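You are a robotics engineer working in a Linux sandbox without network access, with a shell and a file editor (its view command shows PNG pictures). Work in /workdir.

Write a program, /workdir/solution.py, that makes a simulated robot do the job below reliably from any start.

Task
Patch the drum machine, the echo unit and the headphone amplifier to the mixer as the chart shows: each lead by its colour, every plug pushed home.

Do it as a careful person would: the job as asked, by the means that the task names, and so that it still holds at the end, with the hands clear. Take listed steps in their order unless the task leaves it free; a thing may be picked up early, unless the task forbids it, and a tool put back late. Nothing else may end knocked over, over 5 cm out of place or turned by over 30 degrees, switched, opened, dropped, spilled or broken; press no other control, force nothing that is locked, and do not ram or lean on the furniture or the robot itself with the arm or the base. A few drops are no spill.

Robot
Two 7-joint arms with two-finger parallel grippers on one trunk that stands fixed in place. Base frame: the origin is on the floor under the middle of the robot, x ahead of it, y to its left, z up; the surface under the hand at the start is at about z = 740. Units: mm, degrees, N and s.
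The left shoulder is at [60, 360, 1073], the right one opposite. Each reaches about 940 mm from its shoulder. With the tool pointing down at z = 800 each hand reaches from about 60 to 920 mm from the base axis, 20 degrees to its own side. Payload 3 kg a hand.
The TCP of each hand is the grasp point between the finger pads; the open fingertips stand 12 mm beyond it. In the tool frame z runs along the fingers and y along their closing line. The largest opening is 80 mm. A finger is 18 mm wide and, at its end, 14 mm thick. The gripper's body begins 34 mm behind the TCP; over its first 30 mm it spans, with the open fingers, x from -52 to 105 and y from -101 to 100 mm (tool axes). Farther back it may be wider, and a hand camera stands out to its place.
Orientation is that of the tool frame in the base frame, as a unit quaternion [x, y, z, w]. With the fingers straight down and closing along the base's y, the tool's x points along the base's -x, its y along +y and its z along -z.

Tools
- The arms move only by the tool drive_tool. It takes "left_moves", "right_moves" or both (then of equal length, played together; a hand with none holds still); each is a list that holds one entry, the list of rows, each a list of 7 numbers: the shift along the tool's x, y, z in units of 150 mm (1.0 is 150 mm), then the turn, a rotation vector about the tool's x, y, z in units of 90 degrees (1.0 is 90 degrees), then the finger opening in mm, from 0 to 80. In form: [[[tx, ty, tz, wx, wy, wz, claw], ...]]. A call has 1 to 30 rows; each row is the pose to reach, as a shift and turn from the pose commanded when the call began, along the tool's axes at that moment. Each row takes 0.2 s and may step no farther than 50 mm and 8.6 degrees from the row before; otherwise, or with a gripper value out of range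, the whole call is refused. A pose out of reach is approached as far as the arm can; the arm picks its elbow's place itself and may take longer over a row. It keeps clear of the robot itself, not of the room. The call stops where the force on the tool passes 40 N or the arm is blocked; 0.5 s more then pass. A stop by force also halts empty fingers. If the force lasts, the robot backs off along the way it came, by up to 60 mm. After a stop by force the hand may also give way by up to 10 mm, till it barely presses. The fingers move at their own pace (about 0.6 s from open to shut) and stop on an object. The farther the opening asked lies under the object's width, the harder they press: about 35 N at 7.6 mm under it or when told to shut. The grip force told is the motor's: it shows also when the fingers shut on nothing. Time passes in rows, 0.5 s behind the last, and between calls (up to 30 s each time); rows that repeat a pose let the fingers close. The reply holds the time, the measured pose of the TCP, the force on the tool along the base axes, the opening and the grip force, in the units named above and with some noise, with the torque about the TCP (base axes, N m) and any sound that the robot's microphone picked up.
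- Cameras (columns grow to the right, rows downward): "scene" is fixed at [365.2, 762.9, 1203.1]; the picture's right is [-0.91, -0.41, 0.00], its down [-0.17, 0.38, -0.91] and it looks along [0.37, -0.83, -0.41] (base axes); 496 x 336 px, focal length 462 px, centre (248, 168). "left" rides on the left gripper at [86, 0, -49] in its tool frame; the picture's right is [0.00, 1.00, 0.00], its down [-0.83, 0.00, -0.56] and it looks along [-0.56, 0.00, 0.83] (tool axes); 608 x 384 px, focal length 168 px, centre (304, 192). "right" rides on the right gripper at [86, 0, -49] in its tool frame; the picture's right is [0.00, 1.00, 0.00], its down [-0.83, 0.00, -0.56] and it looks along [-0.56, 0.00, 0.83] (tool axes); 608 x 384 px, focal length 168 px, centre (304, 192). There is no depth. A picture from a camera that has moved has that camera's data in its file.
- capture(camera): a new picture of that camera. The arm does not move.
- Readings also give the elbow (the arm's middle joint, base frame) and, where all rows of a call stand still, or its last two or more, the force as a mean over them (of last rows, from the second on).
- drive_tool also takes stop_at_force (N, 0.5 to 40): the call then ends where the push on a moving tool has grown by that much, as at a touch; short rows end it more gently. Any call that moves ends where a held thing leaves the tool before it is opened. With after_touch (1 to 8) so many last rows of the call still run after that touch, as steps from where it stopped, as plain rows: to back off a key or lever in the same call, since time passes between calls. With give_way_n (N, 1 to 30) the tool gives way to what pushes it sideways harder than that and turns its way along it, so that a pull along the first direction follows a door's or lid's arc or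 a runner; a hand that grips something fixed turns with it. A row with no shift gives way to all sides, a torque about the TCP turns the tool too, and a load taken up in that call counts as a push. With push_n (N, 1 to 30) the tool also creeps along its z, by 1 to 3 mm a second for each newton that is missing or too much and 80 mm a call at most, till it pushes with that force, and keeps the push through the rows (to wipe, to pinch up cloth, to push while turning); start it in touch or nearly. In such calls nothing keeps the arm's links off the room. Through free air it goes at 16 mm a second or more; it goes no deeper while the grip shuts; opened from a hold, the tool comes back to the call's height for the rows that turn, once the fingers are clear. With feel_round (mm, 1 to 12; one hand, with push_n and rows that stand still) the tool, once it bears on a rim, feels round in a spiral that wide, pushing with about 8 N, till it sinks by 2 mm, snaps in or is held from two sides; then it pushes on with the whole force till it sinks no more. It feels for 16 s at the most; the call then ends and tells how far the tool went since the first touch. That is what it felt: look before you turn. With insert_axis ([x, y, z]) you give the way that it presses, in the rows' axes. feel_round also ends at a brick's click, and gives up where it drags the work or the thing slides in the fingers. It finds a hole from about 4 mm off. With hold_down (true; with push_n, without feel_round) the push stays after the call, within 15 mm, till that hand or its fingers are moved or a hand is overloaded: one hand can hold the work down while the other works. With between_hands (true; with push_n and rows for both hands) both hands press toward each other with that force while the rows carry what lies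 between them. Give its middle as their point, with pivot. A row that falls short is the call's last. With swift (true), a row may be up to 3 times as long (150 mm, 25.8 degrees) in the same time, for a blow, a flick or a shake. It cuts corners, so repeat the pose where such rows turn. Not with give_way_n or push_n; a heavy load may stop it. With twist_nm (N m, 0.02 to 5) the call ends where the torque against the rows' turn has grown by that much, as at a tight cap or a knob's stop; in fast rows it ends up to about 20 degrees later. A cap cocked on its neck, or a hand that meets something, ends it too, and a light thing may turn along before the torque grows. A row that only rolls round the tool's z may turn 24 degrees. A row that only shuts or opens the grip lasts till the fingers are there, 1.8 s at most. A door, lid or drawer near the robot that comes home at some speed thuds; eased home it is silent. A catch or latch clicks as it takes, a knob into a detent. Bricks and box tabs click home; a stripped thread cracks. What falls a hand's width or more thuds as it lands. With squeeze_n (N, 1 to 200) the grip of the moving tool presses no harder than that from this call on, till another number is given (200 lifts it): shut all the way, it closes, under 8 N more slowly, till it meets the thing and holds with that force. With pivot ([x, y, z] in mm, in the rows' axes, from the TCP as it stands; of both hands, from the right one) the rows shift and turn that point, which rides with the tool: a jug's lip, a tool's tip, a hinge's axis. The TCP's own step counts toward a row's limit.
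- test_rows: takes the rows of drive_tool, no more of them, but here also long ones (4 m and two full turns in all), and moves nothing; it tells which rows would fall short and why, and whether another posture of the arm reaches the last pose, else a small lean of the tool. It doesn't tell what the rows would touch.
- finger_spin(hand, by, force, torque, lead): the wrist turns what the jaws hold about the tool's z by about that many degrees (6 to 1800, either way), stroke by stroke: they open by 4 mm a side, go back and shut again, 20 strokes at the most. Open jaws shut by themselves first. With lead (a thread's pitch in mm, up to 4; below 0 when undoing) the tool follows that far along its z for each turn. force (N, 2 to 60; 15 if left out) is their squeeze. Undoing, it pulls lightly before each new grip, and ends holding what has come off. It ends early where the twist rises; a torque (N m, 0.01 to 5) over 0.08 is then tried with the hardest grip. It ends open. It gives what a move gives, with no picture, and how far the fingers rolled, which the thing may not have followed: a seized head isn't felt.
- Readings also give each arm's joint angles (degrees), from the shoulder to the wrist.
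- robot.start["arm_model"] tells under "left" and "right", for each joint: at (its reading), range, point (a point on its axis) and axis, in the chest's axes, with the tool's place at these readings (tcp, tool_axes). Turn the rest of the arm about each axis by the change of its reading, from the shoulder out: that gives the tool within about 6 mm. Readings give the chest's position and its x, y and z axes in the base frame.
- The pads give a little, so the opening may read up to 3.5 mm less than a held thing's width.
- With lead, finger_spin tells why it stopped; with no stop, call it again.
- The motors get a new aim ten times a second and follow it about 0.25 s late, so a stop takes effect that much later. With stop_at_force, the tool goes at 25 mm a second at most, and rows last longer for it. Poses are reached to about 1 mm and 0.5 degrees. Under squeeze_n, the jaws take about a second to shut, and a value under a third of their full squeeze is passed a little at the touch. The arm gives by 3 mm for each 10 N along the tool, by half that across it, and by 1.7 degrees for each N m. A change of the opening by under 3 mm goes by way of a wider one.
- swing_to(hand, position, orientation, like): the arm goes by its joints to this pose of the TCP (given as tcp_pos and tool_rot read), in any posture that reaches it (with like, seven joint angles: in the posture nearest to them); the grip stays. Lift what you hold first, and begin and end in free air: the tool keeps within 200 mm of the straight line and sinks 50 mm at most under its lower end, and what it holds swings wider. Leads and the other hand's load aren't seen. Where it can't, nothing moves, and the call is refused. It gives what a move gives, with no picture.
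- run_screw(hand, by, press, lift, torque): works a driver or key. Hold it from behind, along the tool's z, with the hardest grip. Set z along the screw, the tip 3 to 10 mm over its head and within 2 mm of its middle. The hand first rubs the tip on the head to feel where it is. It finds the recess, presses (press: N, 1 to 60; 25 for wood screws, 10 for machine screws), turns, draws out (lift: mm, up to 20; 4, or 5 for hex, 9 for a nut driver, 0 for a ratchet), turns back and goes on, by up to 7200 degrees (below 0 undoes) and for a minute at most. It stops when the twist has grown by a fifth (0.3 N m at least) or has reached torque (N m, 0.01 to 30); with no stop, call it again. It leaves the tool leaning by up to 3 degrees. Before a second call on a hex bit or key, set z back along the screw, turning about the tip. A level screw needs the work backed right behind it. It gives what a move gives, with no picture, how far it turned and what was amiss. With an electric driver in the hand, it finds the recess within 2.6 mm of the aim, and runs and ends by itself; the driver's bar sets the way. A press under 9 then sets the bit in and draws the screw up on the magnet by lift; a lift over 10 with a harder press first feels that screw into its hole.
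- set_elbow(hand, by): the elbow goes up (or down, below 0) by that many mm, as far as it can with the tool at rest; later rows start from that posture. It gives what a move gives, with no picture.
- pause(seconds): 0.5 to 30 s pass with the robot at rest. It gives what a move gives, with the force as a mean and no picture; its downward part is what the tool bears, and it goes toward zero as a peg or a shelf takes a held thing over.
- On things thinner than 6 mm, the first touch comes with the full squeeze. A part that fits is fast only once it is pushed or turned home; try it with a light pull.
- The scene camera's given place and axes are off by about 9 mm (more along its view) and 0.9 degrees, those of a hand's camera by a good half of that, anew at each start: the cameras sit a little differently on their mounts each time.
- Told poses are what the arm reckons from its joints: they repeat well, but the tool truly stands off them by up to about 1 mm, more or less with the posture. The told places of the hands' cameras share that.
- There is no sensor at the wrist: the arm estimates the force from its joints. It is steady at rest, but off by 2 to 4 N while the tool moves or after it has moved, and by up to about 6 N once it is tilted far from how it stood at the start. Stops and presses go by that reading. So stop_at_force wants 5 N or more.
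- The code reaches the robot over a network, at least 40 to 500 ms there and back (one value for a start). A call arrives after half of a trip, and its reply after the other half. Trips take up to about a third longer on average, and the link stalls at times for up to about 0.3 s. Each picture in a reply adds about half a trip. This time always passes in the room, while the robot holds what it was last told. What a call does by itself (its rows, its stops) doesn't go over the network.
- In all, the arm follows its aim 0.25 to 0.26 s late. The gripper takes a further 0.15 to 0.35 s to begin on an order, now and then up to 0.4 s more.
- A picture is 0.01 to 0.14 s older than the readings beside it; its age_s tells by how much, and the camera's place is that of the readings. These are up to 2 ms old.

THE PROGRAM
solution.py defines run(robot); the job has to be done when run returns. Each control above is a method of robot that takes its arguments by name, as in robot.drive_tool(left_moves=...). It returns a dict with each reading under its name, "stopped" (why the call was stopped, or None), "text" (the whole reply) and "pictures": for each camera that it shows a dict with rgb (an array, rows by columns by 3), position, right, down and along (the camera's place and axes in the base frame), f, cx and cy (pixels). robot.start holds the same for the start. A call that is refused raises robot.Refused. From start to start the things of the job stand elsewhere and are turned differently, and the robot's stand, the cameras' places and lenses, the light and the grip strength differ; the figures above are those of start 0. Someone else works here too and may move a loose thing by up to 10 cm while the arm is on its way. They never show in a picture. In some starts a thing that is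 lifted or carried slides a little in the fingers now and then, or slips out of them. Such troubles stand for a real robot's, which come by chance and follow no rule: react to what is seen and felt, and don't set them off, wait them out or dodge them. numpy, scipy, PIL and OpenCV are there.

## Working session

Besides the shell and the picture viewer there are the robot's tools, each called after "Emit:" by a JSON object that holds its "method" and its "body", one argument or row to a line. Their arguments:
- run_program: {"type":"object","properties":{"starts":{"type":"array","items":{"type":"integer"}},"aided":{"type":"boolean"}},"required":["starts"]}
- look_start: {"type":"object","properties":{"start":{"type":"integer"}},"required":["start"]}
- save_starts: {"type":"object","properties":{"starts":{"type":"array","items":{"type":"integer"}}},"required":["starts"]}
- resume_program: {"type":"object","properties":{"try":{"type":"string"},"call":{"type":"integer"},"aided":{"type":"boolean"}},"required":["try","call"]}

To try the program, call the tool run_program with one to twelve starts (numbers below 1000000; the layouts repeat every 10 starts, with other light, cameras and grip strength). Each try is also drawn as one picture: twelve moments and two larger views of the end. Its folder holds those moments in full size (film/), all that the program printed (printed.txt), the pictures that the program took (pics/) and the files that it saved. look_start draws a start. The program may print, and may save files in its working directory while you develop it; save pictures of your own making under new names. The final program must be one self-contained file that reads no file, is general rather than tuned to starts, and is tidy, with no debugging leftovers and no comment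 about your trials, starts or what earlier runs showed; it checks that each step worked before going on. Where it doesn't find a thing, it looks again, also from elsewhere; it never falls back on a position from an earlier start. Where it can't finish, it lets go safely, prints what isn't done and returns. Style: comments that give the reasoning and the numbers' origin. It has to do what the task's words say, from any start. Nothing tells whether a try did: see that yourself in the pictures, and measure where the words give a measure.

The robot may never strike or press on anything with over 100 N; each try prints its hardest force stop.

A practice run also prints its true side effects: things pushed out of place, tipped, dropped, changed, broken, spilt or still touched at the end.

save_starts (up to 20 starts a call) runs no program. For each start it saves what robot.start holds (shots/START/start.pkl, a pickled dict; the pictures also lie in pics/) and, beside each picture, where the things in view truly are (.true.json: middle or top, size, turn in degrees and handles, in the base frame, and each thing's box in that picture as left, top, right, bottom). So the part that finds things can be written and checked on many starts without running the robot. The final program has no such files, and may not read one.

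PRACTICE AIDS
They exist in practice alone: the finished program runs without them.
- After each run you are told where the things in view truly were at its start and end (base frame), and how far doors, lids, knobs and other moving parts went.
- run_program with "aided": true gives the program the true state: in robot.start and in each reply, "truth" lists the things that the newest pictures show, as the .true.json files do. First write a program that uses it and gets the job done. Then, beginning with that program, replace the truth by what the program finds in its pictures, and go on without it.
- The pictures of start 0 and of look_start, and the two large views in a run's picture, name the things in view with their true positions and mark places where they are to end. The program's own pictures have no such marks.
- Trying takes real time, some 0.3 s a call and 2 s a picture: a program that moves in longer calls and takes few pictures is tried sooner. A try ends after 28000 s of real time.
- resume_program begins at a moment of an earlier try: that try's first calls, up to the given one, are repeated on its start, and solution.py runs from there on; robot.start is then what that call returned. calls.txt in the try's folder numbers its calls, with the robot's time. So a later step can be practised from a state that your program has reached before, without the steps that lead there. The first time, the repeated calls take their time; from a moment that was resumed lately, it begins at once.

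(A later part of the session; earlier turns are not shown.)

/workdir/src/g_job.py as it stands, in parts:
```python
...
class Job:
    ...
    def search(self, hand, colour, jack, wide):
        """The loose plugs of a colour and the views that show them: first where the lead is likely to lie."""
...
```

Emit:
{"method": "run_program", "body": {
  "starts": [90,71,62,73,94,69]
}}

```text
start 90: the program ran to its end; ended at 1710 s after 886 calls; force stops 0; side effects: none; picture: runs/048_start90/film.png
truly, at the start (base frame, mm): red patch lead middle [716.0, 115.0, 743.0]; red jack plug middle [669.0, 277.0, 747.0], turned 109.0 degrees; red jack plug middle [763.0, -48.0, 746.0], turned -1.0 degrees; orange patch lead middle [800.0, 170.0, 743.0]; orange jack plug middle [803.0, 338.0, 746.0], turned 178.0 degrees; orange jack plug middle [797.0, 1.0, 746.0], turned 0.0 degrees; yellow patch lead middle [871.0, 89.0, 745.0]; yellow jack plug middle [928.0, 249.0, 746.0], turned 165.0 degrees; yellow jack plug middle [811.0, -69.0, 746.0], turned -19.0 degrees; green patch lead middle [870.0, 126.0, 743.0]; green jack plug middle [871.0, 293.0, 746.0], turned -21.0 degrees; green jack plug middle [860.0, -39.0, 746.0], turned -47.0 degrees; blue patch lead middle [767.0, -347.0, 744.0]; blue jack plug middle [749.0, -179.0, 746.0], turned -178.0 degrees; blue jack plug middle [783.0, -515.0, 746.0], turned -6.0 degrees; purple patch lead middle [766.0, -368.0, 743.0]
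truly, at the end (base frame, mm): red patch lead middle [724.0, 69.0, 872.0]; red jack plug middle [701.0, 118.0, 796.0], turned -95.0 degrees; red jack plug middle [693.0, -10.0, 801.0], turned 138.0 degrees; orange patch lead middle [682.0, 71.0, 871.0]; orange jack plug middle [658.0, 120.0, 796.0], turned -93.0 degrees; orange jack plug middle [650.0, -8.0, 801.0], turned 133.0 degrees; yellow patch lead middle [723.0, 26.0, 870.0]; yellow jack plug middle [699.0, 76.0, 796.0], turned -139.0 degrees; yellow jack plug middle [690.0, -55.0, 801.0], turned -177.0 degrees; green patch lead middle [672.0, 19.0, 882.0]; green jack plug middle [656.0, 78.0, 796.0], turned -93.0 degrees; green jack plug middle [648.0, -53.0, 801.0], turned 139.0 degrees; blue patch lead middle [729.0, -226.0, 867.0]; blue jack plug middle [685.0, -150.0, 801.0], turned 32.0 degrees; blue jack plug middle [707.0, -292.0, 796.0], turned -94.0 degrees; purple patch lead middle [684.0, -230.0, 860.0]
All eight leads are patched.

start 71: the program ran to its end; ended at 1854 s after 965 calls; force stops 0; side effects: none; picture: runs/048_start71/film.png
truly, at the start (base frame, mm): red patch lead middle [708.0, 92.0, 743.0]; red jack plug middle [673.0, 257.0, 747.0], turned 104.0 degrees; red jack plug middle [742.0, -74.0, 746.0], turned 22.0 degrees; orange patch lead middle [751.0, 181.0, 743.0]; orange jack plug middle [721.0, 348.0, 746.0], turned -171.0 degrees; orange jack plug middle [781.0, 15.0, 746.0], turned 30.0 degrees; yellow patch lead middle [791.0, 172.0, 743.0]; yellow jack plug middle [759.0, 338.0, 746.0], turned -170.0 degrees; yellow jack plug middle [823.0, 6.0, 746.0], turned 12.0 degrees; green patch lead middle [870.0, 151.0, 743.0]; green jack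 plug middle [878.0, 320.0, 746.0], turned -179.0 degrees; green jack plug middle [862.0, -17.0, 746.0], turned 177.0 degrees; blue patch lead middle [757.0, -365.0, 743.0]; blue jack plug middle [749.0, -196.0, 746.0], turned 2.0 degrees; blue jack plug middle [765.0, -534.0, 746.0], turned -19.0 degrees; purple patch lead middle [806.0, -343.0, 743.0]
truly, at the end (base frame, mm): red patch lead middle [695.0, 53.0, 849.0]; red jack plug middle [692.0, 105.0, 796.0], turned -133.0 degrees; red jack plug middle [685.0, -5.0, 801.0], turned -176.0 degrees; orange patch lead middle [678.0, 69.0, 869.0]; orange jack plug middle [649.0, 104.0, 796.0], turned -90.0 degrees; orange jack plug middle [642.0, -5.0, 801.0], turned 137.0 degrees; yellow patch lead middle [723.0, 25.0, 862.0]; yellow jack plug middle [693.0, 63.0, 796.0], turned -89.0 degrees; yellow jack plug middle [685.0, -50.0, 801.0], turned 137.0 degrees; green patch lead middle [658.0, 10.0, 887.0]; green jack plug middle [650.0, 62.0, 796.0], turned -90.0 degrees; green jack plug middle [642.0, -50.0, 801.0], turned 142.0 degrees; blue patch lead middle [727.0, -226.0, 856.0]; blue jack plug middle [685.0, -145.0, 801.0], turned 32.0 degrees; blue jack plug middle [692.0, -287.0, 796.0], turned -87.0 degrees; purple patch lead middle [676.0, -234.0, 856.0]
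red lead: another lead lies across the red plug
All eight leads are patched.

start 62: the program ran to its end; ended at 1548 s after 887 calls; force stops 0; side effects: none; picture: runs/048_start62/film.png
truly, at the start (base frame, mm): red patch lead middle [742.0, 176.0, 743.0]; red jack plug middle [732.0, 344.0, 746.0], turned 163.0 degrees; red jack plug middle [753.0, 7.0, 746.0], turned 5.0 degrees; orange patch lead middle [783.0, 195.0, 743.0]; orange jack plug middle [771.0, 364.0, 746.0], turned -177.0 degrees; orange jack plug middle [795.0, 26.0, 746.0], turned 5.0 degrees; yellow patch lead middle [825.0, 224.0, 743.0]; yellow jack plug middle [824.0, 393.0, 746.0], turned 180.0 degrees; yellow jack plug middle [827.0, 55.0, 746.0], turned 1.0 degrees; green patch lead middle [868.0, 207.0, 743.0]; green jack plug middle [878.0, 376.0, 746.0], turned 180.0 degrees; green jack plug middle [857.0, 38.0, 746.0], turned 176.0 degrees; blue patch lead middle [744.0, -238.0, 743.0]; blue jack plug middle [743.0, -69.0, 746.0], turned 0.0 degrees; blue jack plug middle [746.0, -407.0, 746.0], turned -21.0 degrees; purple patch lead middle [776.0, -307.0, 743.0]
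truly, at the end (base frame, mm): red patch lead middle [714.0, 114.0, 878.0]; red jack plug middle [694.0, 165.0, 796.0], turned -96.0 degrees; red jack plug middle [694.0, 35.0, 801.0], turned 131.0 degrees; orange patch lead middle [670.0, 119.0, 876.0]; orange jack plug middle [651.0, 169.0, 796.0], turned -96.0 degrees; orange jack plug middle [651.0, 38.0, 801.0], turned 132.0 degrees; yellow patch lead middle [714.0, 74.0, 872.0]; yellow jack plug middle [690.0, 123.0, 796.0], turned -97.0 degrees; yellow jack plug middle [691.0, -9.0, 801.0], turned 139.0 degrees; green patch lead middle [662.0, 64.0, 884.0]; green jack plug middle [647.0, 128.0, 796.0], turned -96.0 degrees; green jack plug middle [649.0, -7.0, 801.0], turned 134.0 degrees; blue patch lead middle [725.0, -185.0, 868.0]; blue jack plug middle [687.0, -104.0, 801.0], turned 36.0 degrees; blue jack plug middle [697.0, -249.0, 796.0], turned -91.0 degrees; purple patch lead middle [679.0, -188.0, 864.0]
blue lead: the fingers met something beside the blue plug
All eight leads are patched.

start 73: the program ran to its end; ended at 1626 s after 893 calls; force stops 0; side effects: none; picture: runs/048_start73/film.png
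truly, at the start (base frame, mm): red patch lead middle [729.0, 273.0, 743.0]; red jack plug middle [704.0, 440.0, 746.0], turned 8.0 degrees; red jack plug middle [753.0, 106.0, 746.0], turned 179.0 degrees; orange patch lead middle [787.0, 228.0, 743.0]; orange jack plug middle [780.0, 397.0, 746.0], turned -178.0 degrees; orange jack plug middle [795.0, 59.0, 746.0], turned 4.0 degrees; yellow patch lead middle [825.0, 245.0, 743.0]; yellow jack plug middle [822.0, 414.0, 746.0], turned -180.0 degrees; yellow jack plug middle [828.0, 76.0, 746.0], turned 2.0 degrees; green patch lead middle [890.0, 248.0, 743.0]; green jack plug middle [909.0, 416.0, 746.0], turned 177.0 degrees; green jack plug middle [871.0, 80.0, 746.0], turned 173.0 degrees; blue patch lead middle [753.0, -259.0, 743.0]; blue jack plug middle [761.0, -91.0, 746.0], turned -3.0 degrees; blue jack plug middle [746.0, -428.0, 746.0], turned -24.0 degrees; purple patch lead middle [778.0, -185.0, 743.0]
truly, at the end (base frame, mm): red patch lead middle [718.0, 165.0, 878.0]; red jack plug middle [696.0, 210.0, 796.0], turned -89.0 degrees; red jack plug middle [698.0, 90.0, 801.0], turned 139.0 degrees; orange patch lead middle [679.0, 167.0, 873.0]; orange jack plug middle [653.0, 209.0, 796.0], turned -89.0 degrees; orange jack plug middle [655.0, 89.0, 801.0], turned 142.0 degrees; yellow patch lead middle [725.0, 123.0, 872.0]; yellow jack plug middle [697.0, 168.0, 796.0], turned -89.0 degrees; yellow jack plug middle [699.0, 45.0, 801.0], turned 136.0 degrees; green patch lead middle [680.0, 118.0, 876.0]; green jack plug middle [654.0, 167.0, 796.0], turned -89.0 degrees; green jack plug middle [656.0, 44.0, 801.0], turned 137.0 degrees; blue patch lead middle [732.0, -129.0, 869.0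]; blue jack plug middle [701.0, -50.0, 801.0], turned 40.0 degrees; blue jack plug middle [697.0, -190.0, 796.0], turned -88.0 degrees; purple patch lead middle [685.0, -136.0, 868.0]
All eight leads are patched.

start 94: the program ran to its end; ended at 1815 s after 907 calls; force stops 0; side effects: none; picture: runs/048_start94/film.png
truly, at the start (base frame, mm): red patch lead middle [758.0, 233.0, 743.0]; red jack plug middle [756.0, 402.0, 746.0], turned 179.0 degrees; red jack plug middle [761.0, 64.0, 746.0], turned 179.0 degrees; orange patch lead middle [796.0, 238.0, 743.0]; orange jack plug middle [797.0, 407.0, 746.0], turned 179.0 degrees; orange jack plug middle [796.0, 69.0, 746.0], turned 1.0 degrees; yellow patch lead middle [837.0, 221.0, 743.0]; yellow jack plug middle [842.0, 390.0, 746.0], turned 178.0 degrees; yellow jack plug middle [831.0, 52.0, 746.0], turned -1.0 degrees; green patch lead middle [901.0, 193.0, 743.0]; green jack plug middle [931.0, 360.0, 746.0], turned 173.0 degrees; green jack plug middle [872.0, 27.0, 746.0], turned 170.0 degrees; blue patch lead middle [758.0, -248.0, 744.0]; blue jack plug middle [764.0, -80.0, 746.0], turned 167.0 degrees; blue jack plug middle [762.0, -417.0, 746.0], turned -72.0 degrees; purple patch lead middle [790.0, -187.0, 743.0]
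truly, at the end (base frame, mm): red patch lead middle [728.0, 165.0, 875.0]; red jack plug middle [710.0, 216.0, 796.0], turned -94.0 degrees; red jack plug middle [696.0, 89.0, 801.0], turned 128.0 degrees; orange patch lead middle [694.0, 171.0, 865.0]; orange jack plug middle [667.0, 218.0, 796.0], turned -93.0 degrees; orange jack plug middle [653.0, 93.0, 801.0], turned 138.0 degrees; yellow patch lead middle [729.0, 122.0, 869.0]; yellow jack plug middle [707.0, 174.0, 796.0], turned -93.0 degrees; yellow jack plug middle [692.0, 45.0, 801.0], turned 129.0 degrees; green patch lead middle [677.0, 118.0, 883.0]; green jack plug middle [664.0, 177.0, 796.0], turned -95.0 degrees; green jack plug middle [649.0, 48.0, 801.0], turned 139.0 degrees; blue patch lead middle [719.0, -131.0, 861.0]; blue jack plug middle [684.0, -50.0, 801.0], turned 32.0 degrees; blue jack plug middle [679.0, -190.0, 796.0], turned -89.0 degrees; purple patch lead middle [667.0, -132.0, 868.0]
green lead: stopped in row 9 (left hand): the held thing left the tool; the commanded pose is now the measured one
All eight leads are patched.

start 69: the program ran to its end; ended at 1814 s after 895 calls; force stops 0; side effects: none; picture: runs/048_start69/film.png
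truly, at the start (base frame, mm): red patch lead middle [734.0, 137.0, 743.0]; red jack plug middle [733.0, 305.0, 746.0], turned 178.0 degrees; red jack plug middle [734.0, -33.0, 746.0], turned 179.0 degrees; orange patch lead middle [774.0, 54.0, 743.0]; orange jack plug middle [794.0, 222.0, 746.0], turned 172.0 degrees; orange jack plug middle [753.0, -113.0, 746.0], turned -6.0 degrees; yellow patch lead middle [825.0, 96.0, 743.0]; yellow jack plug middle [837.0, 264.0, 746.0], turned 175.0 degrees; yellow jack plug middle [812.0, -73.0, 746.0], turned -3.0 degrees; green patch lead middle [884.0, 35.0, 743.0]; green jack plug middle [881.0, 204.0, 746.0], turned -176.0 degrees; green jack plug middle [887.0, -134.0, 746.0], turned -179.0 degrees; blue patch lead middle [745.0, -383.0, 743.0]; blue jack plug middle [749.0, -215.0, 746.0], turned -2.0 degrees; purple patch lead middle [788.0, -437.0, 743.0]; purple jack plug middle [798.0, -268.0, 746.0], turned 11.0 degrees
truly, at the end (base frame, mm): red patch lead middle [707.0, 29.0, 875.0]; red jack plug middle [679.0, 76.0, 796.0], turned -88.0 degrees; red jack plug middle [688.0, -52.0, 801.0], turned 133.0 degrees; orange patch lead middle [666.0, 30.0, 871.0]; orange jack plug middle [636.0, 75.0, 796.0], turned -88.0 degrees; orange jack plug middle [645.0, -51.0, 801.0], turned 133.0 degrees; yellow patch lead middle [712.0, -14.0, 869.0]; yellow jack plug middle [681.0, 34.0, 796.0], turned -89.0 degrees; yellow jack plug middle [687.0, -97.0, 801.0], turned 132.0 degrees; green patch lead middle [663.0, -23.0, 881.0]; green jack plug middle [638.0, 33.0, 796.0], turned -88.0 degrees; green jack plug middle [644.0, -97.0, 801.0], turned 133.0 degrees; blue patch lead middle [727.0, -272.0,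 861.0]; blue jack plug middle [687.0, -192.0, 801.0], turned 34.0 degrees; blue jack plug middle [693.0, -334.0, 796.0], turned -85.0 degrees; purple patch lead middle [681.0, -275.0, 861.0]
All eight leads are patched.
```

```bash
cd /workdir; cat > t71.py <<'E'
import sys,glob,cv2,numpy as np,re
rows=[]
for run in sys.argv[1:]:
    fs=sorted(glob.glob(f'runs/{run}/pics/*_right.png'),key=lambda f:int(re.search(r'/(\d+)_right',f).group(1)))[-4:]
    ims=[cv2.resize(cv2.imread(f)[50:220,150:460],None,fx=2,fy=2,interpolation=cv2.INTER_CUBIC) for f in (fs[0],fs[3])]
    r=np.hstack(ims); cv2.putText(r,run,(5,20),0,0.6,(255,255,255),2); rows.append(r)
cv2.imwrite('v/a.png',np.vstack(rows[:3])); 
if len(rows)>3: cv2.imwrite('v/b.png',np.vstack(rows[3:]))
E
python t71.py 048_start{90,71,62,73,94,69}
```

```text
(no output)
```

View /workdir/v/a.png

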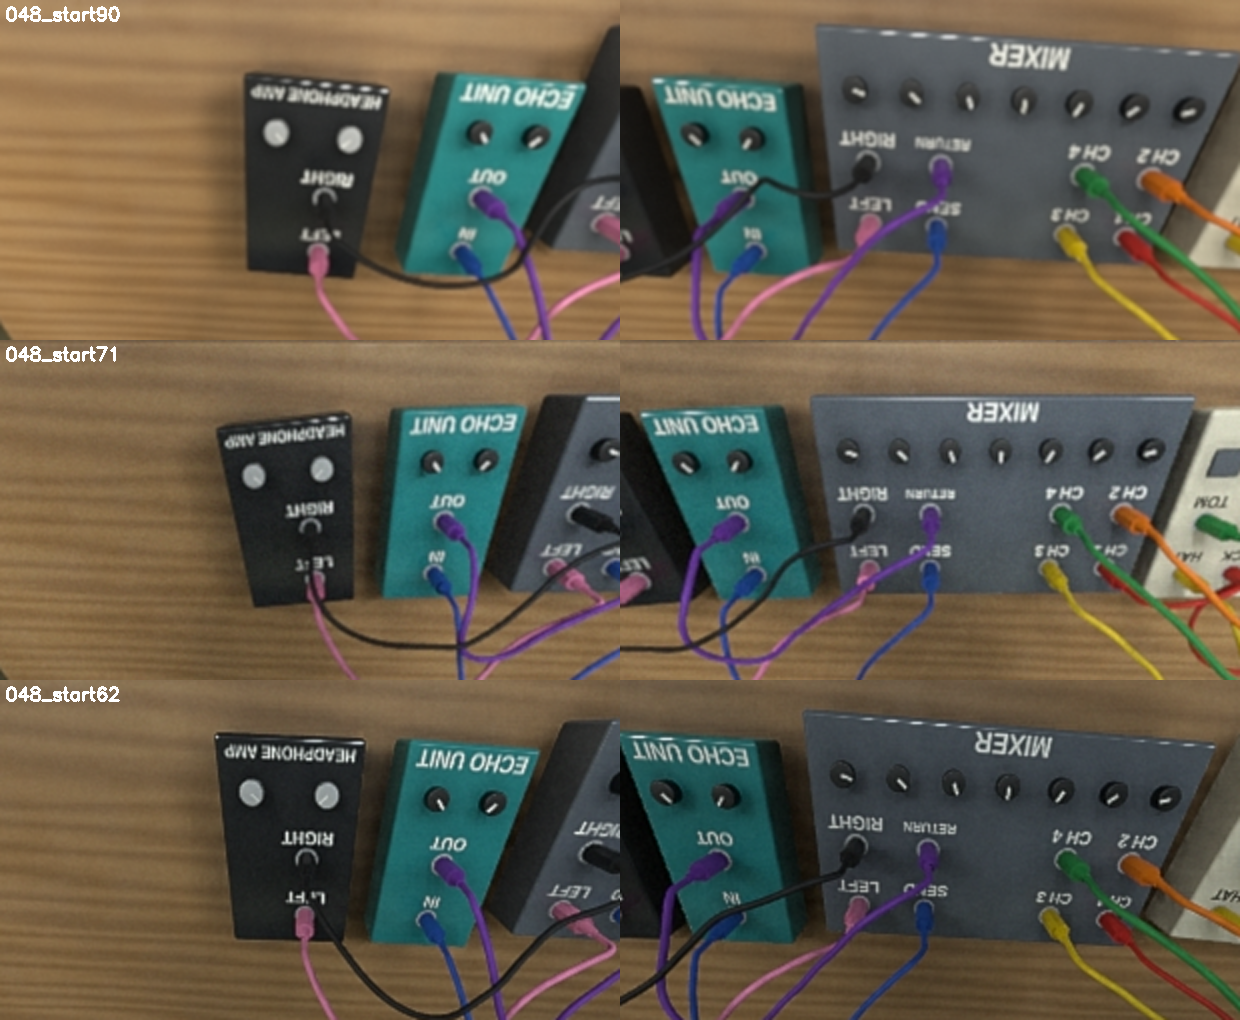

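View /workdir/v/b.png

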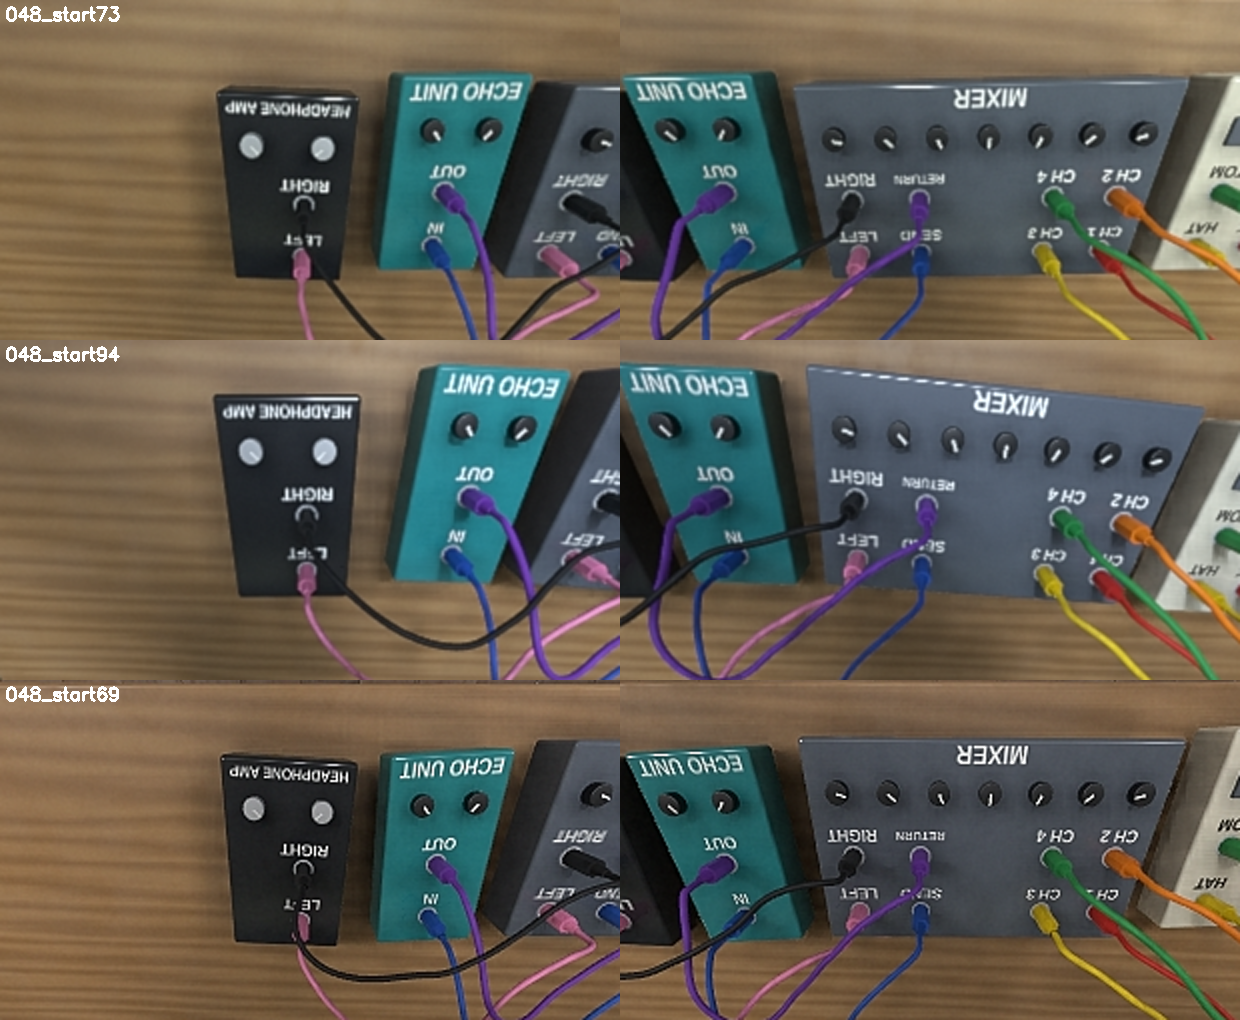

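Emit:
{"method": "run_program", "body": {
  "starts": [85,66,87,58,100,81]
}}

```text
start 85: the program ran to its end; ended at 1729 s after 932 calls; force stops 0; side effects: none; picture: runs/049_start85/film.png
truly, at the start (base frame, mm): red patch lead middle [747.0, 113.0, 743.0]; red jack plug middle [740.0, 282.0, 746.0], turned -179.0 degrees; red jack plug middle [755.0, -55.0, 746.0], turned -179.0 degrees; orange patch lead middle [782.0, 63.0, 743.0]; orange jack plug middle [779.0, 232.0, 746.0], turned -180.0 degrees; orange jack plug middle [785.0, -106.0, 746.0], turned 2.0 degrees; yellow patch lead middle [828.0, 120.0, 743.0]; yellow jack plug middle [822.0, 289.0, 746.0], turned -179.0 degrees; yellow jack plug middle [835.0, -49.0, 746.0], turned 3.0 degrees; green patch lead middle [877.0, 42.0, 743.0]; green jack plug middle [913.0, 207.0, 746.0], turned 171.0 degrees; green jack plug middle [841.0, -123.0, 746.0], turned 167.0 degrees; blue patch lead middle [742.0, -374.0, 743.0]; blue jack plug middle [758.0, -205.0, 746.0], turned -6.0 degrees; blue jack plug middle [726.0, -542.0, 746.0], turned -27.0 degrees; purple patch lead middle [823.0, -275.0, 745.0]
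truly, at the end (base frame, mm): red patch lead middle [719.0, 27.0, 876.0]; red jack plug middle [688.0, 75.0, 796.0], turned -92.0 degrees; red jack plug middle [706.0, -53.0, 801.0], turned 134.0 degrees; orange patch lead middle [675.0, 30.0, 876.0]; orange jack plug middle [645.0, 76.0, 796.0], turned -91.0 degrees; orange jack plug middle [663.0, -51.0, 801.0], turned 139.0 degrees; yellow patch lead middle [728.0, -13.0, 862.0]; yellow jack plug middle [687.0, 33.0, 796.0], turned -93.0 degrees; yellow jack plug middle [704.0, -98.0, 801.0], turned 131.0 degrees; green patch lead middle [665.0, -25.0, 886.0]; green jack plug middle [644.0, 34.0, 796.0], turned -92.0 degrees; green jack plug middle [661.0, -96.0, 801.0], turned 135.0 degrees; blue patch lead middle [731.0, -274.0, 869.0]; blue jack plug middle [700.0, -193.0, 801.0], turned 43.0 degrees; blue jack plug middle [697.0, -339.0, 796.0], turned -89.0 degrees; purple patch lead middle [685.0, -281.0, 864.0]
All eight leads are patched.

start 66: the program ran to its end; ended at 1834 s after 885 calls; force stops 0; side effects: none; picture: runs/049_start66/film.png
truly, at the start (base frame, mm): red patch lead middle [765.0, 168.0, 743.0]; red jack plug middle [765.0, 337.0, 746.0], turned 178.0 degrees; red jack plug middle [766.0, -1.0, 746.0], turned 178.0 degrees; orange patch lead middle [783.0, 88.0, 743.0]; orange jack plug middle [792.0, 257.0, 746.0], turned 176.0 degrees; orange jack plug middle [773.0, -80.0, 746.0], turned -2.0 degrees; yellow patch lead middle [812.0, 189.0, 743.0]; yellow jack plug middle [807.0, 358.0, 746.0], turned -179.0 degrees; yellow jack plug middle [816.0, 20.0, 746.0], turned 3.0 degrees; green patch lead middle [874.0, 150.0, 743.0]; green jack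 plug middle [874.0, 319.0, 746.0], turned -177.0 degrees; green jack plug middle [873.0, -19.0, 746.0], turned 179.0 degrees; blue patch lead middle [770.0, -332.0, 744.0]; blue jack plug middle [769.0, -163.0, 746.0], turned 26.0 degrees; blue jack plug middle [777.0, -501.0, 746.0], turned -86.0 degrees; purple patch lead middle [799.0, -326.0, 743.0]
truly, at the end (base frame, mm): red patch lead middle [717.0, 66.0, 880.0]; red jack plug middle [699.0, 113.0, 796.0], turned -100.0 degrees; red jack plug middle [697.0, -7.0, 801.0], turned 133.0 degrees; orange patch lead middle [679.0, 72.0, 874.0]; orange jack plug middle [656.0, 119.0, 796.0], turned -98.0 degrees; orange jack plug middle [654.0, -8.0, 801.0], turned 142.0 degrees; yellow patch lead middle [720.0, 25.0, 875.0]; yellow jack plug middle [693.0, 71.0, 796.0], turned -99.0 degrees; yellow jack plug middle [698.0, -52.0, 801.0], turned 133.0 degrees; green patch lead middle [680.0, 25.0, 874.0]; green jack plug middle [651.0, 77.0, 796.0], turned -98.0 degrees; green jack plug middle [655.0, -53.0, 801.0], turned 136.0 degrees; blue patch lead middle [724.0, -231.0, 867.0]; blue jack plug middle [679.0, -285.0, 796.0], turned 96.0 degrees; blue jack plug middle [700.0, -147.0, 801.0], turned -137.0 degrees; purple patch lead middle [677.0, -234.0, 869.0]
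All eight leads are patched.

start 87: the program ran to its end; ended at 1759 s after 871 calls; force stops 0; side effects: none; picture: runs/049_start87/film.png
truly, at the start (base frame, mm): red patch lead middle [738.0, 54.0, 743.0]; red jack plug middle [725.0, 222.0, 746.0], turned -177.0 degrees; red jack plug middle [752.0, -115.0, 746.0], turned -177.0 degrees; orange patch lead middle [791.0, 71.0, 744.0]; orange jack plug middle [811.0, 237.0, 746.0], turned -126.0 degrees; orange jack plug middle [795.0, -97.0, 746.0], turned -3.0 degrees; yellow patch lead middle [846.0, 72.0, 743.0]; yellow jack plug middle [848.0, 240.0, 746.0], turned 179.0 degrees; yellow jack plug middle [845.0, -98.0, 746.0], turned 1.0 degrees; green patch lead middle [791.0, 141.0, 743.0]; green jack plug middle [770.0, 308.0, 746.0], turned -54.0 degrees; green jack plug middle [817.0, -25.0, 746.0], turned -148.0 degrees; blue patch lead middle [728.0, -418.0, 743.0]; blue jack plug middle [736.0, -249.0, 746.0], turned -3.0 degrees; blue jack plug middle [720.0, -587.0, 746.0], turned -24.0 degrees; purple patch lead middle [787.0, -401.0, 743.0]
truly, at the end (base frame, mm): red patch lead middle [716.0, 20.0, 872.0]; red jack plug middle [691.0, 62.0, 796.0], turned -86.0 degrees; red jack plug middle [685.0, -55.0, 801.0], turned 136.0 degrees; orange patch lead middle [680.0, 25.0, 858.0]; orange jack plug middle [648.0, 59.0, 796.0], turned -85.0 degrees; orange jack plug middle [642.0, -55.0, 801.0], turned 137.0 degrees; yellow patch lead middle [721.0, -23.0, 865.0]; yellow jack plug middle [693.0, 20.0, 796.0], turned -87.0 degrees; yellow jack plug middle [685.0, -100.0, 801.0], turned 135.0 degrees; green patch lead middle [662.0, -36.0, 886.0]; green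 jack plug middle [650.0, 17.0, 796.0], turned -86.0 degrees; green jack plug middle [642.0, -100.0, 801.0], turned 141.0 degrees; blue patch lead middle [725.0, -279.0, 845.0]; blue jack plug middle [685.0, -195.0, 801.0], turned 42.0 degrees; blue jack plug middle [685.0, -340.0, 796.0], turned -88.0 degrees; purple patch lead middle [670.0, -281.0, 868.0]
All eight leads are patched.

start 58: the program ran to its end; ended at 1971 s after 877 calls; force stops 0; side effects: none; picture: runs/049_start58/film.png
truly, at the start (base frame, mm): red patch lead middle [730.0, 148.0, 743.0]; red jack plug middle [717.0, 316.0, 746.0], turned -166.0 degrees; orange patch lead middle [807.0, 111.0, 744.0]; orange jack plug middle [804.0, 279.0, 746.0], turned -89.0 degrees; orange jack plug middle [811.0, -58.0, 746.0], turned -165.0 degrees; yellow patch lead middle [808.0, 193.0, 743.0]; yellow jack plug middle [785.0, 360.0, 746.0], turned -171.0 degrees; yellow jack plug middle [831.0, 25.0, 746.0], turned -41.0 degrees; green patch lead middle [855.0, 102.0, 743.0]; green jack plug middle [855.0, 271.0, 746.0], turned -177.0 degrees; green jack plug middle [855.0, -67.0, 746.0], turned 180.0 degrees; blue patch lead middle [746.0, -340.0, 743.0]; blue jack plug middle [763.0, -172.0, 746.0], turned -6.0 degrees; blue jack plug middle [728.0, -508.0, 746.0], turned -28.0 degrees; purple patch lead middle [793.0, -381.0, 743.0]; purple jack plug middle [804.0, -213.0, 746.0], turned 13.0 degrees
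truly, at the end (base frame, mm): red patch lead middle [705.0, 70.0, 877.0]; red jack plug middle [682.0, 113.0, 796.0], turned -96.0 degrees; red jack plug middle [685.0, -5.0, 801.0], turned 140.0 degrees; orange patch lead middle [664.0, 73.0, 875.0]; orange jack plug middle [640.0, 117.0, 796.0], turned -95.0 degrees; orange jack plug middle [642.0, -5.0, 801.0], turned 134.0 degrees; yellow patch lead middle [709.0, 29.0, 872.0]; yellow jack plug middle [679.0, 72.0, 796.0], turned -95.0 degrees; yellow jack plug middle [685.0, -50.0, 801.0], turned 133.0 degrees; green patch lead middle [653.0, 18.0, 886.0]; green jack plug middle [636.0, 75.0, 796.0], turned -98.0 degrees; green jack plug middle [642.0, -50.0, 801.0], turned 138.0 degrees; blue patch lead middle [730.0, -216.0, 874.0]; blue jack plug middle [685.0, -145.0, 801.0], turned 45.0 degrees; blue jack plug middle [719.0, -281.0, 796.0], turned -85.0 degrees; purple patch lead middle [692.0, -223.0, 858.0]
All eight leads are patched.

start 100: the program ran to its end; ended at 1834 s after 870 calls; force stops 0; side effects: none; picture: runs/049_start100/film.png
truly, at the start (base frame, mm): red patch lead middle [716.0, 115.0, 743.0]; red jack plug middle [669.0, 277.0, 747.0], turned 109.0 degrees; red jack plug middle [763.0, -48.0, 746.0], turned -1.0 degrees; orange patch lead middle [800.0, 170.0, 743.0]; orange jack plug middle [803.0, 338.0, 746.0], turned 178.0 degrees; orange jack plug middle [797.0, 1.0, 746.0], turned 0.0 degrees; yellow patch lead middle [871.0, 89.0, 745.0]; yellow jack plug middle [928.0, 249.0, 746.0], turned 165.0 degrees; yellow jack plug middle [811.0, -69.0, 746.0], turned -19.0 degrees; green patch lead middle [870.0, 126.0, 743.0]; green jack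 plug middle [871.0, 293.0, 746.0], turned -21.0 degrees; green jack plug middle [860.0, -39.0, 746.0], turned -47.0 degrees; blue patch lead middle [767.0, -347.0, 744.0]; blue jack plug middle [749.0, -179.0, 746.0], turned -178.0 degrees; blue jack plug middle [783.0, -515.0, 746.0], turned -6.0 degrees; purple patch lead middle [766.0, -368.0, 743.0]
truly, at the end (base frame, mm): red patch lead middle [722.0, 68.0, 874.0]; red jack plug middle [701.0, 116.0, 796.0], turned -94.0 degrees; red jack plug middle [693.0, -10.0, 801.0], turned 135.0 degrees; orange patch lead middle [678.0, 70.0, 875.0]; orange jack plug middle [658.0, 119.0, 796.0], turned -95.0 degrees; orange jack plug middle [650.0, -8.0, 801.0], turned 136.0 degrees; yellow patch lead middle [724.0, 25.0, 867.0]; yellow jack plug middle [698.0, 74.0, 796.0], turned -94.0 degrees; yellow jack plug middle [690.0, -55.0, 801.0], turned 133.0 degrees; green patch lead middle [674.0, 19.0, 881.0]; green jack plug middle [655.0, 77.0, 796.0], turned -96.0 degrees; green jack plug middle [648.0, -53.0, 801.0], turned 133.0 degrees; blue patch lead middle [729.0, -226.0, 867.0]; blue jack plug middle [685.0, -150.0, 801.0], turned 33.0 degrees; blue jack plug middle [707.0, -292.0, 796.0], turned -93.0 degrees; purple patch lead middle [685.0, -228.0, 860.0]
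All eight leads are patched.

start 81: the program ran to its end; ended at 1857 s after 898 calls; force stops 0; side effects: none; picture: runs/049_start81/film.png
truly, at the start (base frame, mm): red jack plug middle [673.0, 257.0, 747.0], turned 104.0 degrees; red jack plug middle [742.0, -74.0, 746.0], turned 22.0 degrees; orange patch lead middle [751.0, 181.0, 743.0]; orange jack plug middle [721.0, 348.0, 746.0], turned -171.0 degrees; orange jack plug middle [781.0, 15.0, 746.0], turned 30.0 degrees; yellow patch lead middle [791.0, 172.0, 743.0]; yellow jack plug middle [759.0, 338.0, 746.0], turned -170.0 degrees; yellow jack plug middle [823.0, 6.0, 746.0], turned 12.0 degrees; green patch lead middle [870.0, 151.0, 743.0]; green jack plug middle [878.0, 320.0, 746.0], turned -179.0 degrees; green jack plug middle [862.0, -17.0, 746.0], turned 177.0 degrees; blue patch lead middle [757.0, -365.0, 743.0]; blue jack plug middle [749.0, -196.0, 746.0], turned 2.0 degrees; blue jack plug middle [765.0, -534.0, 746.0], turned -19.0 degrees; purple patch lead middle [806.0, -343.0, 743.0]; purple jack plug middle [810.0, -174.0, 746.0], turned 15.0 degrees
truly, at the end (base frame, mm): red patch lead middle [717.0, 67.0, 874.0]; red jack plug middle [696.0, 107.0, 796.0], turned -88.0 degrees; red jack plug middle [685.0, -5.0, 801.0], turned 139.0 degrees; orange patch lead middle [676.0, 43.0, 849.0]; orange jack plug middle [642.0, -5.0, 801.0], turned -20.0 degrees; orange jack plug middle [654.0, 106.0, 796.0], turned 92.0 degrees; yellow patch lead middle [722.0, 25.0, 867.0]; yellow jack plug middle [698.0, 65.0, 796.0], turned -89.0 degrees; yellow jack plug middle [685.0, -50.0, 801.0], turned 142.0 degrees; green patch lead middle [649.0,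 8.0, 888.0]; green jack plug middle [655.0, 64.0, 796.0], turned -91.0 degrees; green jack plug middle [642.0, -50.0, 801.0], turned 138.0 degrees; blue patch lead middle [726.0, -226.0, 860.0]; blue jack plug middle [685.0, -145.0, 801.0], turned 38.0 degrees; blue jack plug middle [692.0, -289.0, 796.0], turned -88.0 degrees; purple patch lead middle [678.0, -233.0, 853.0]
All eight leads are patched.
```

```bash
cd /workdir; python t71.py 049_start{85,66,87,58,100,81}; cmp solution.py runs/049_start81/solution.py && echo same; cp solution.py final_v11.py
```

```text
same
```

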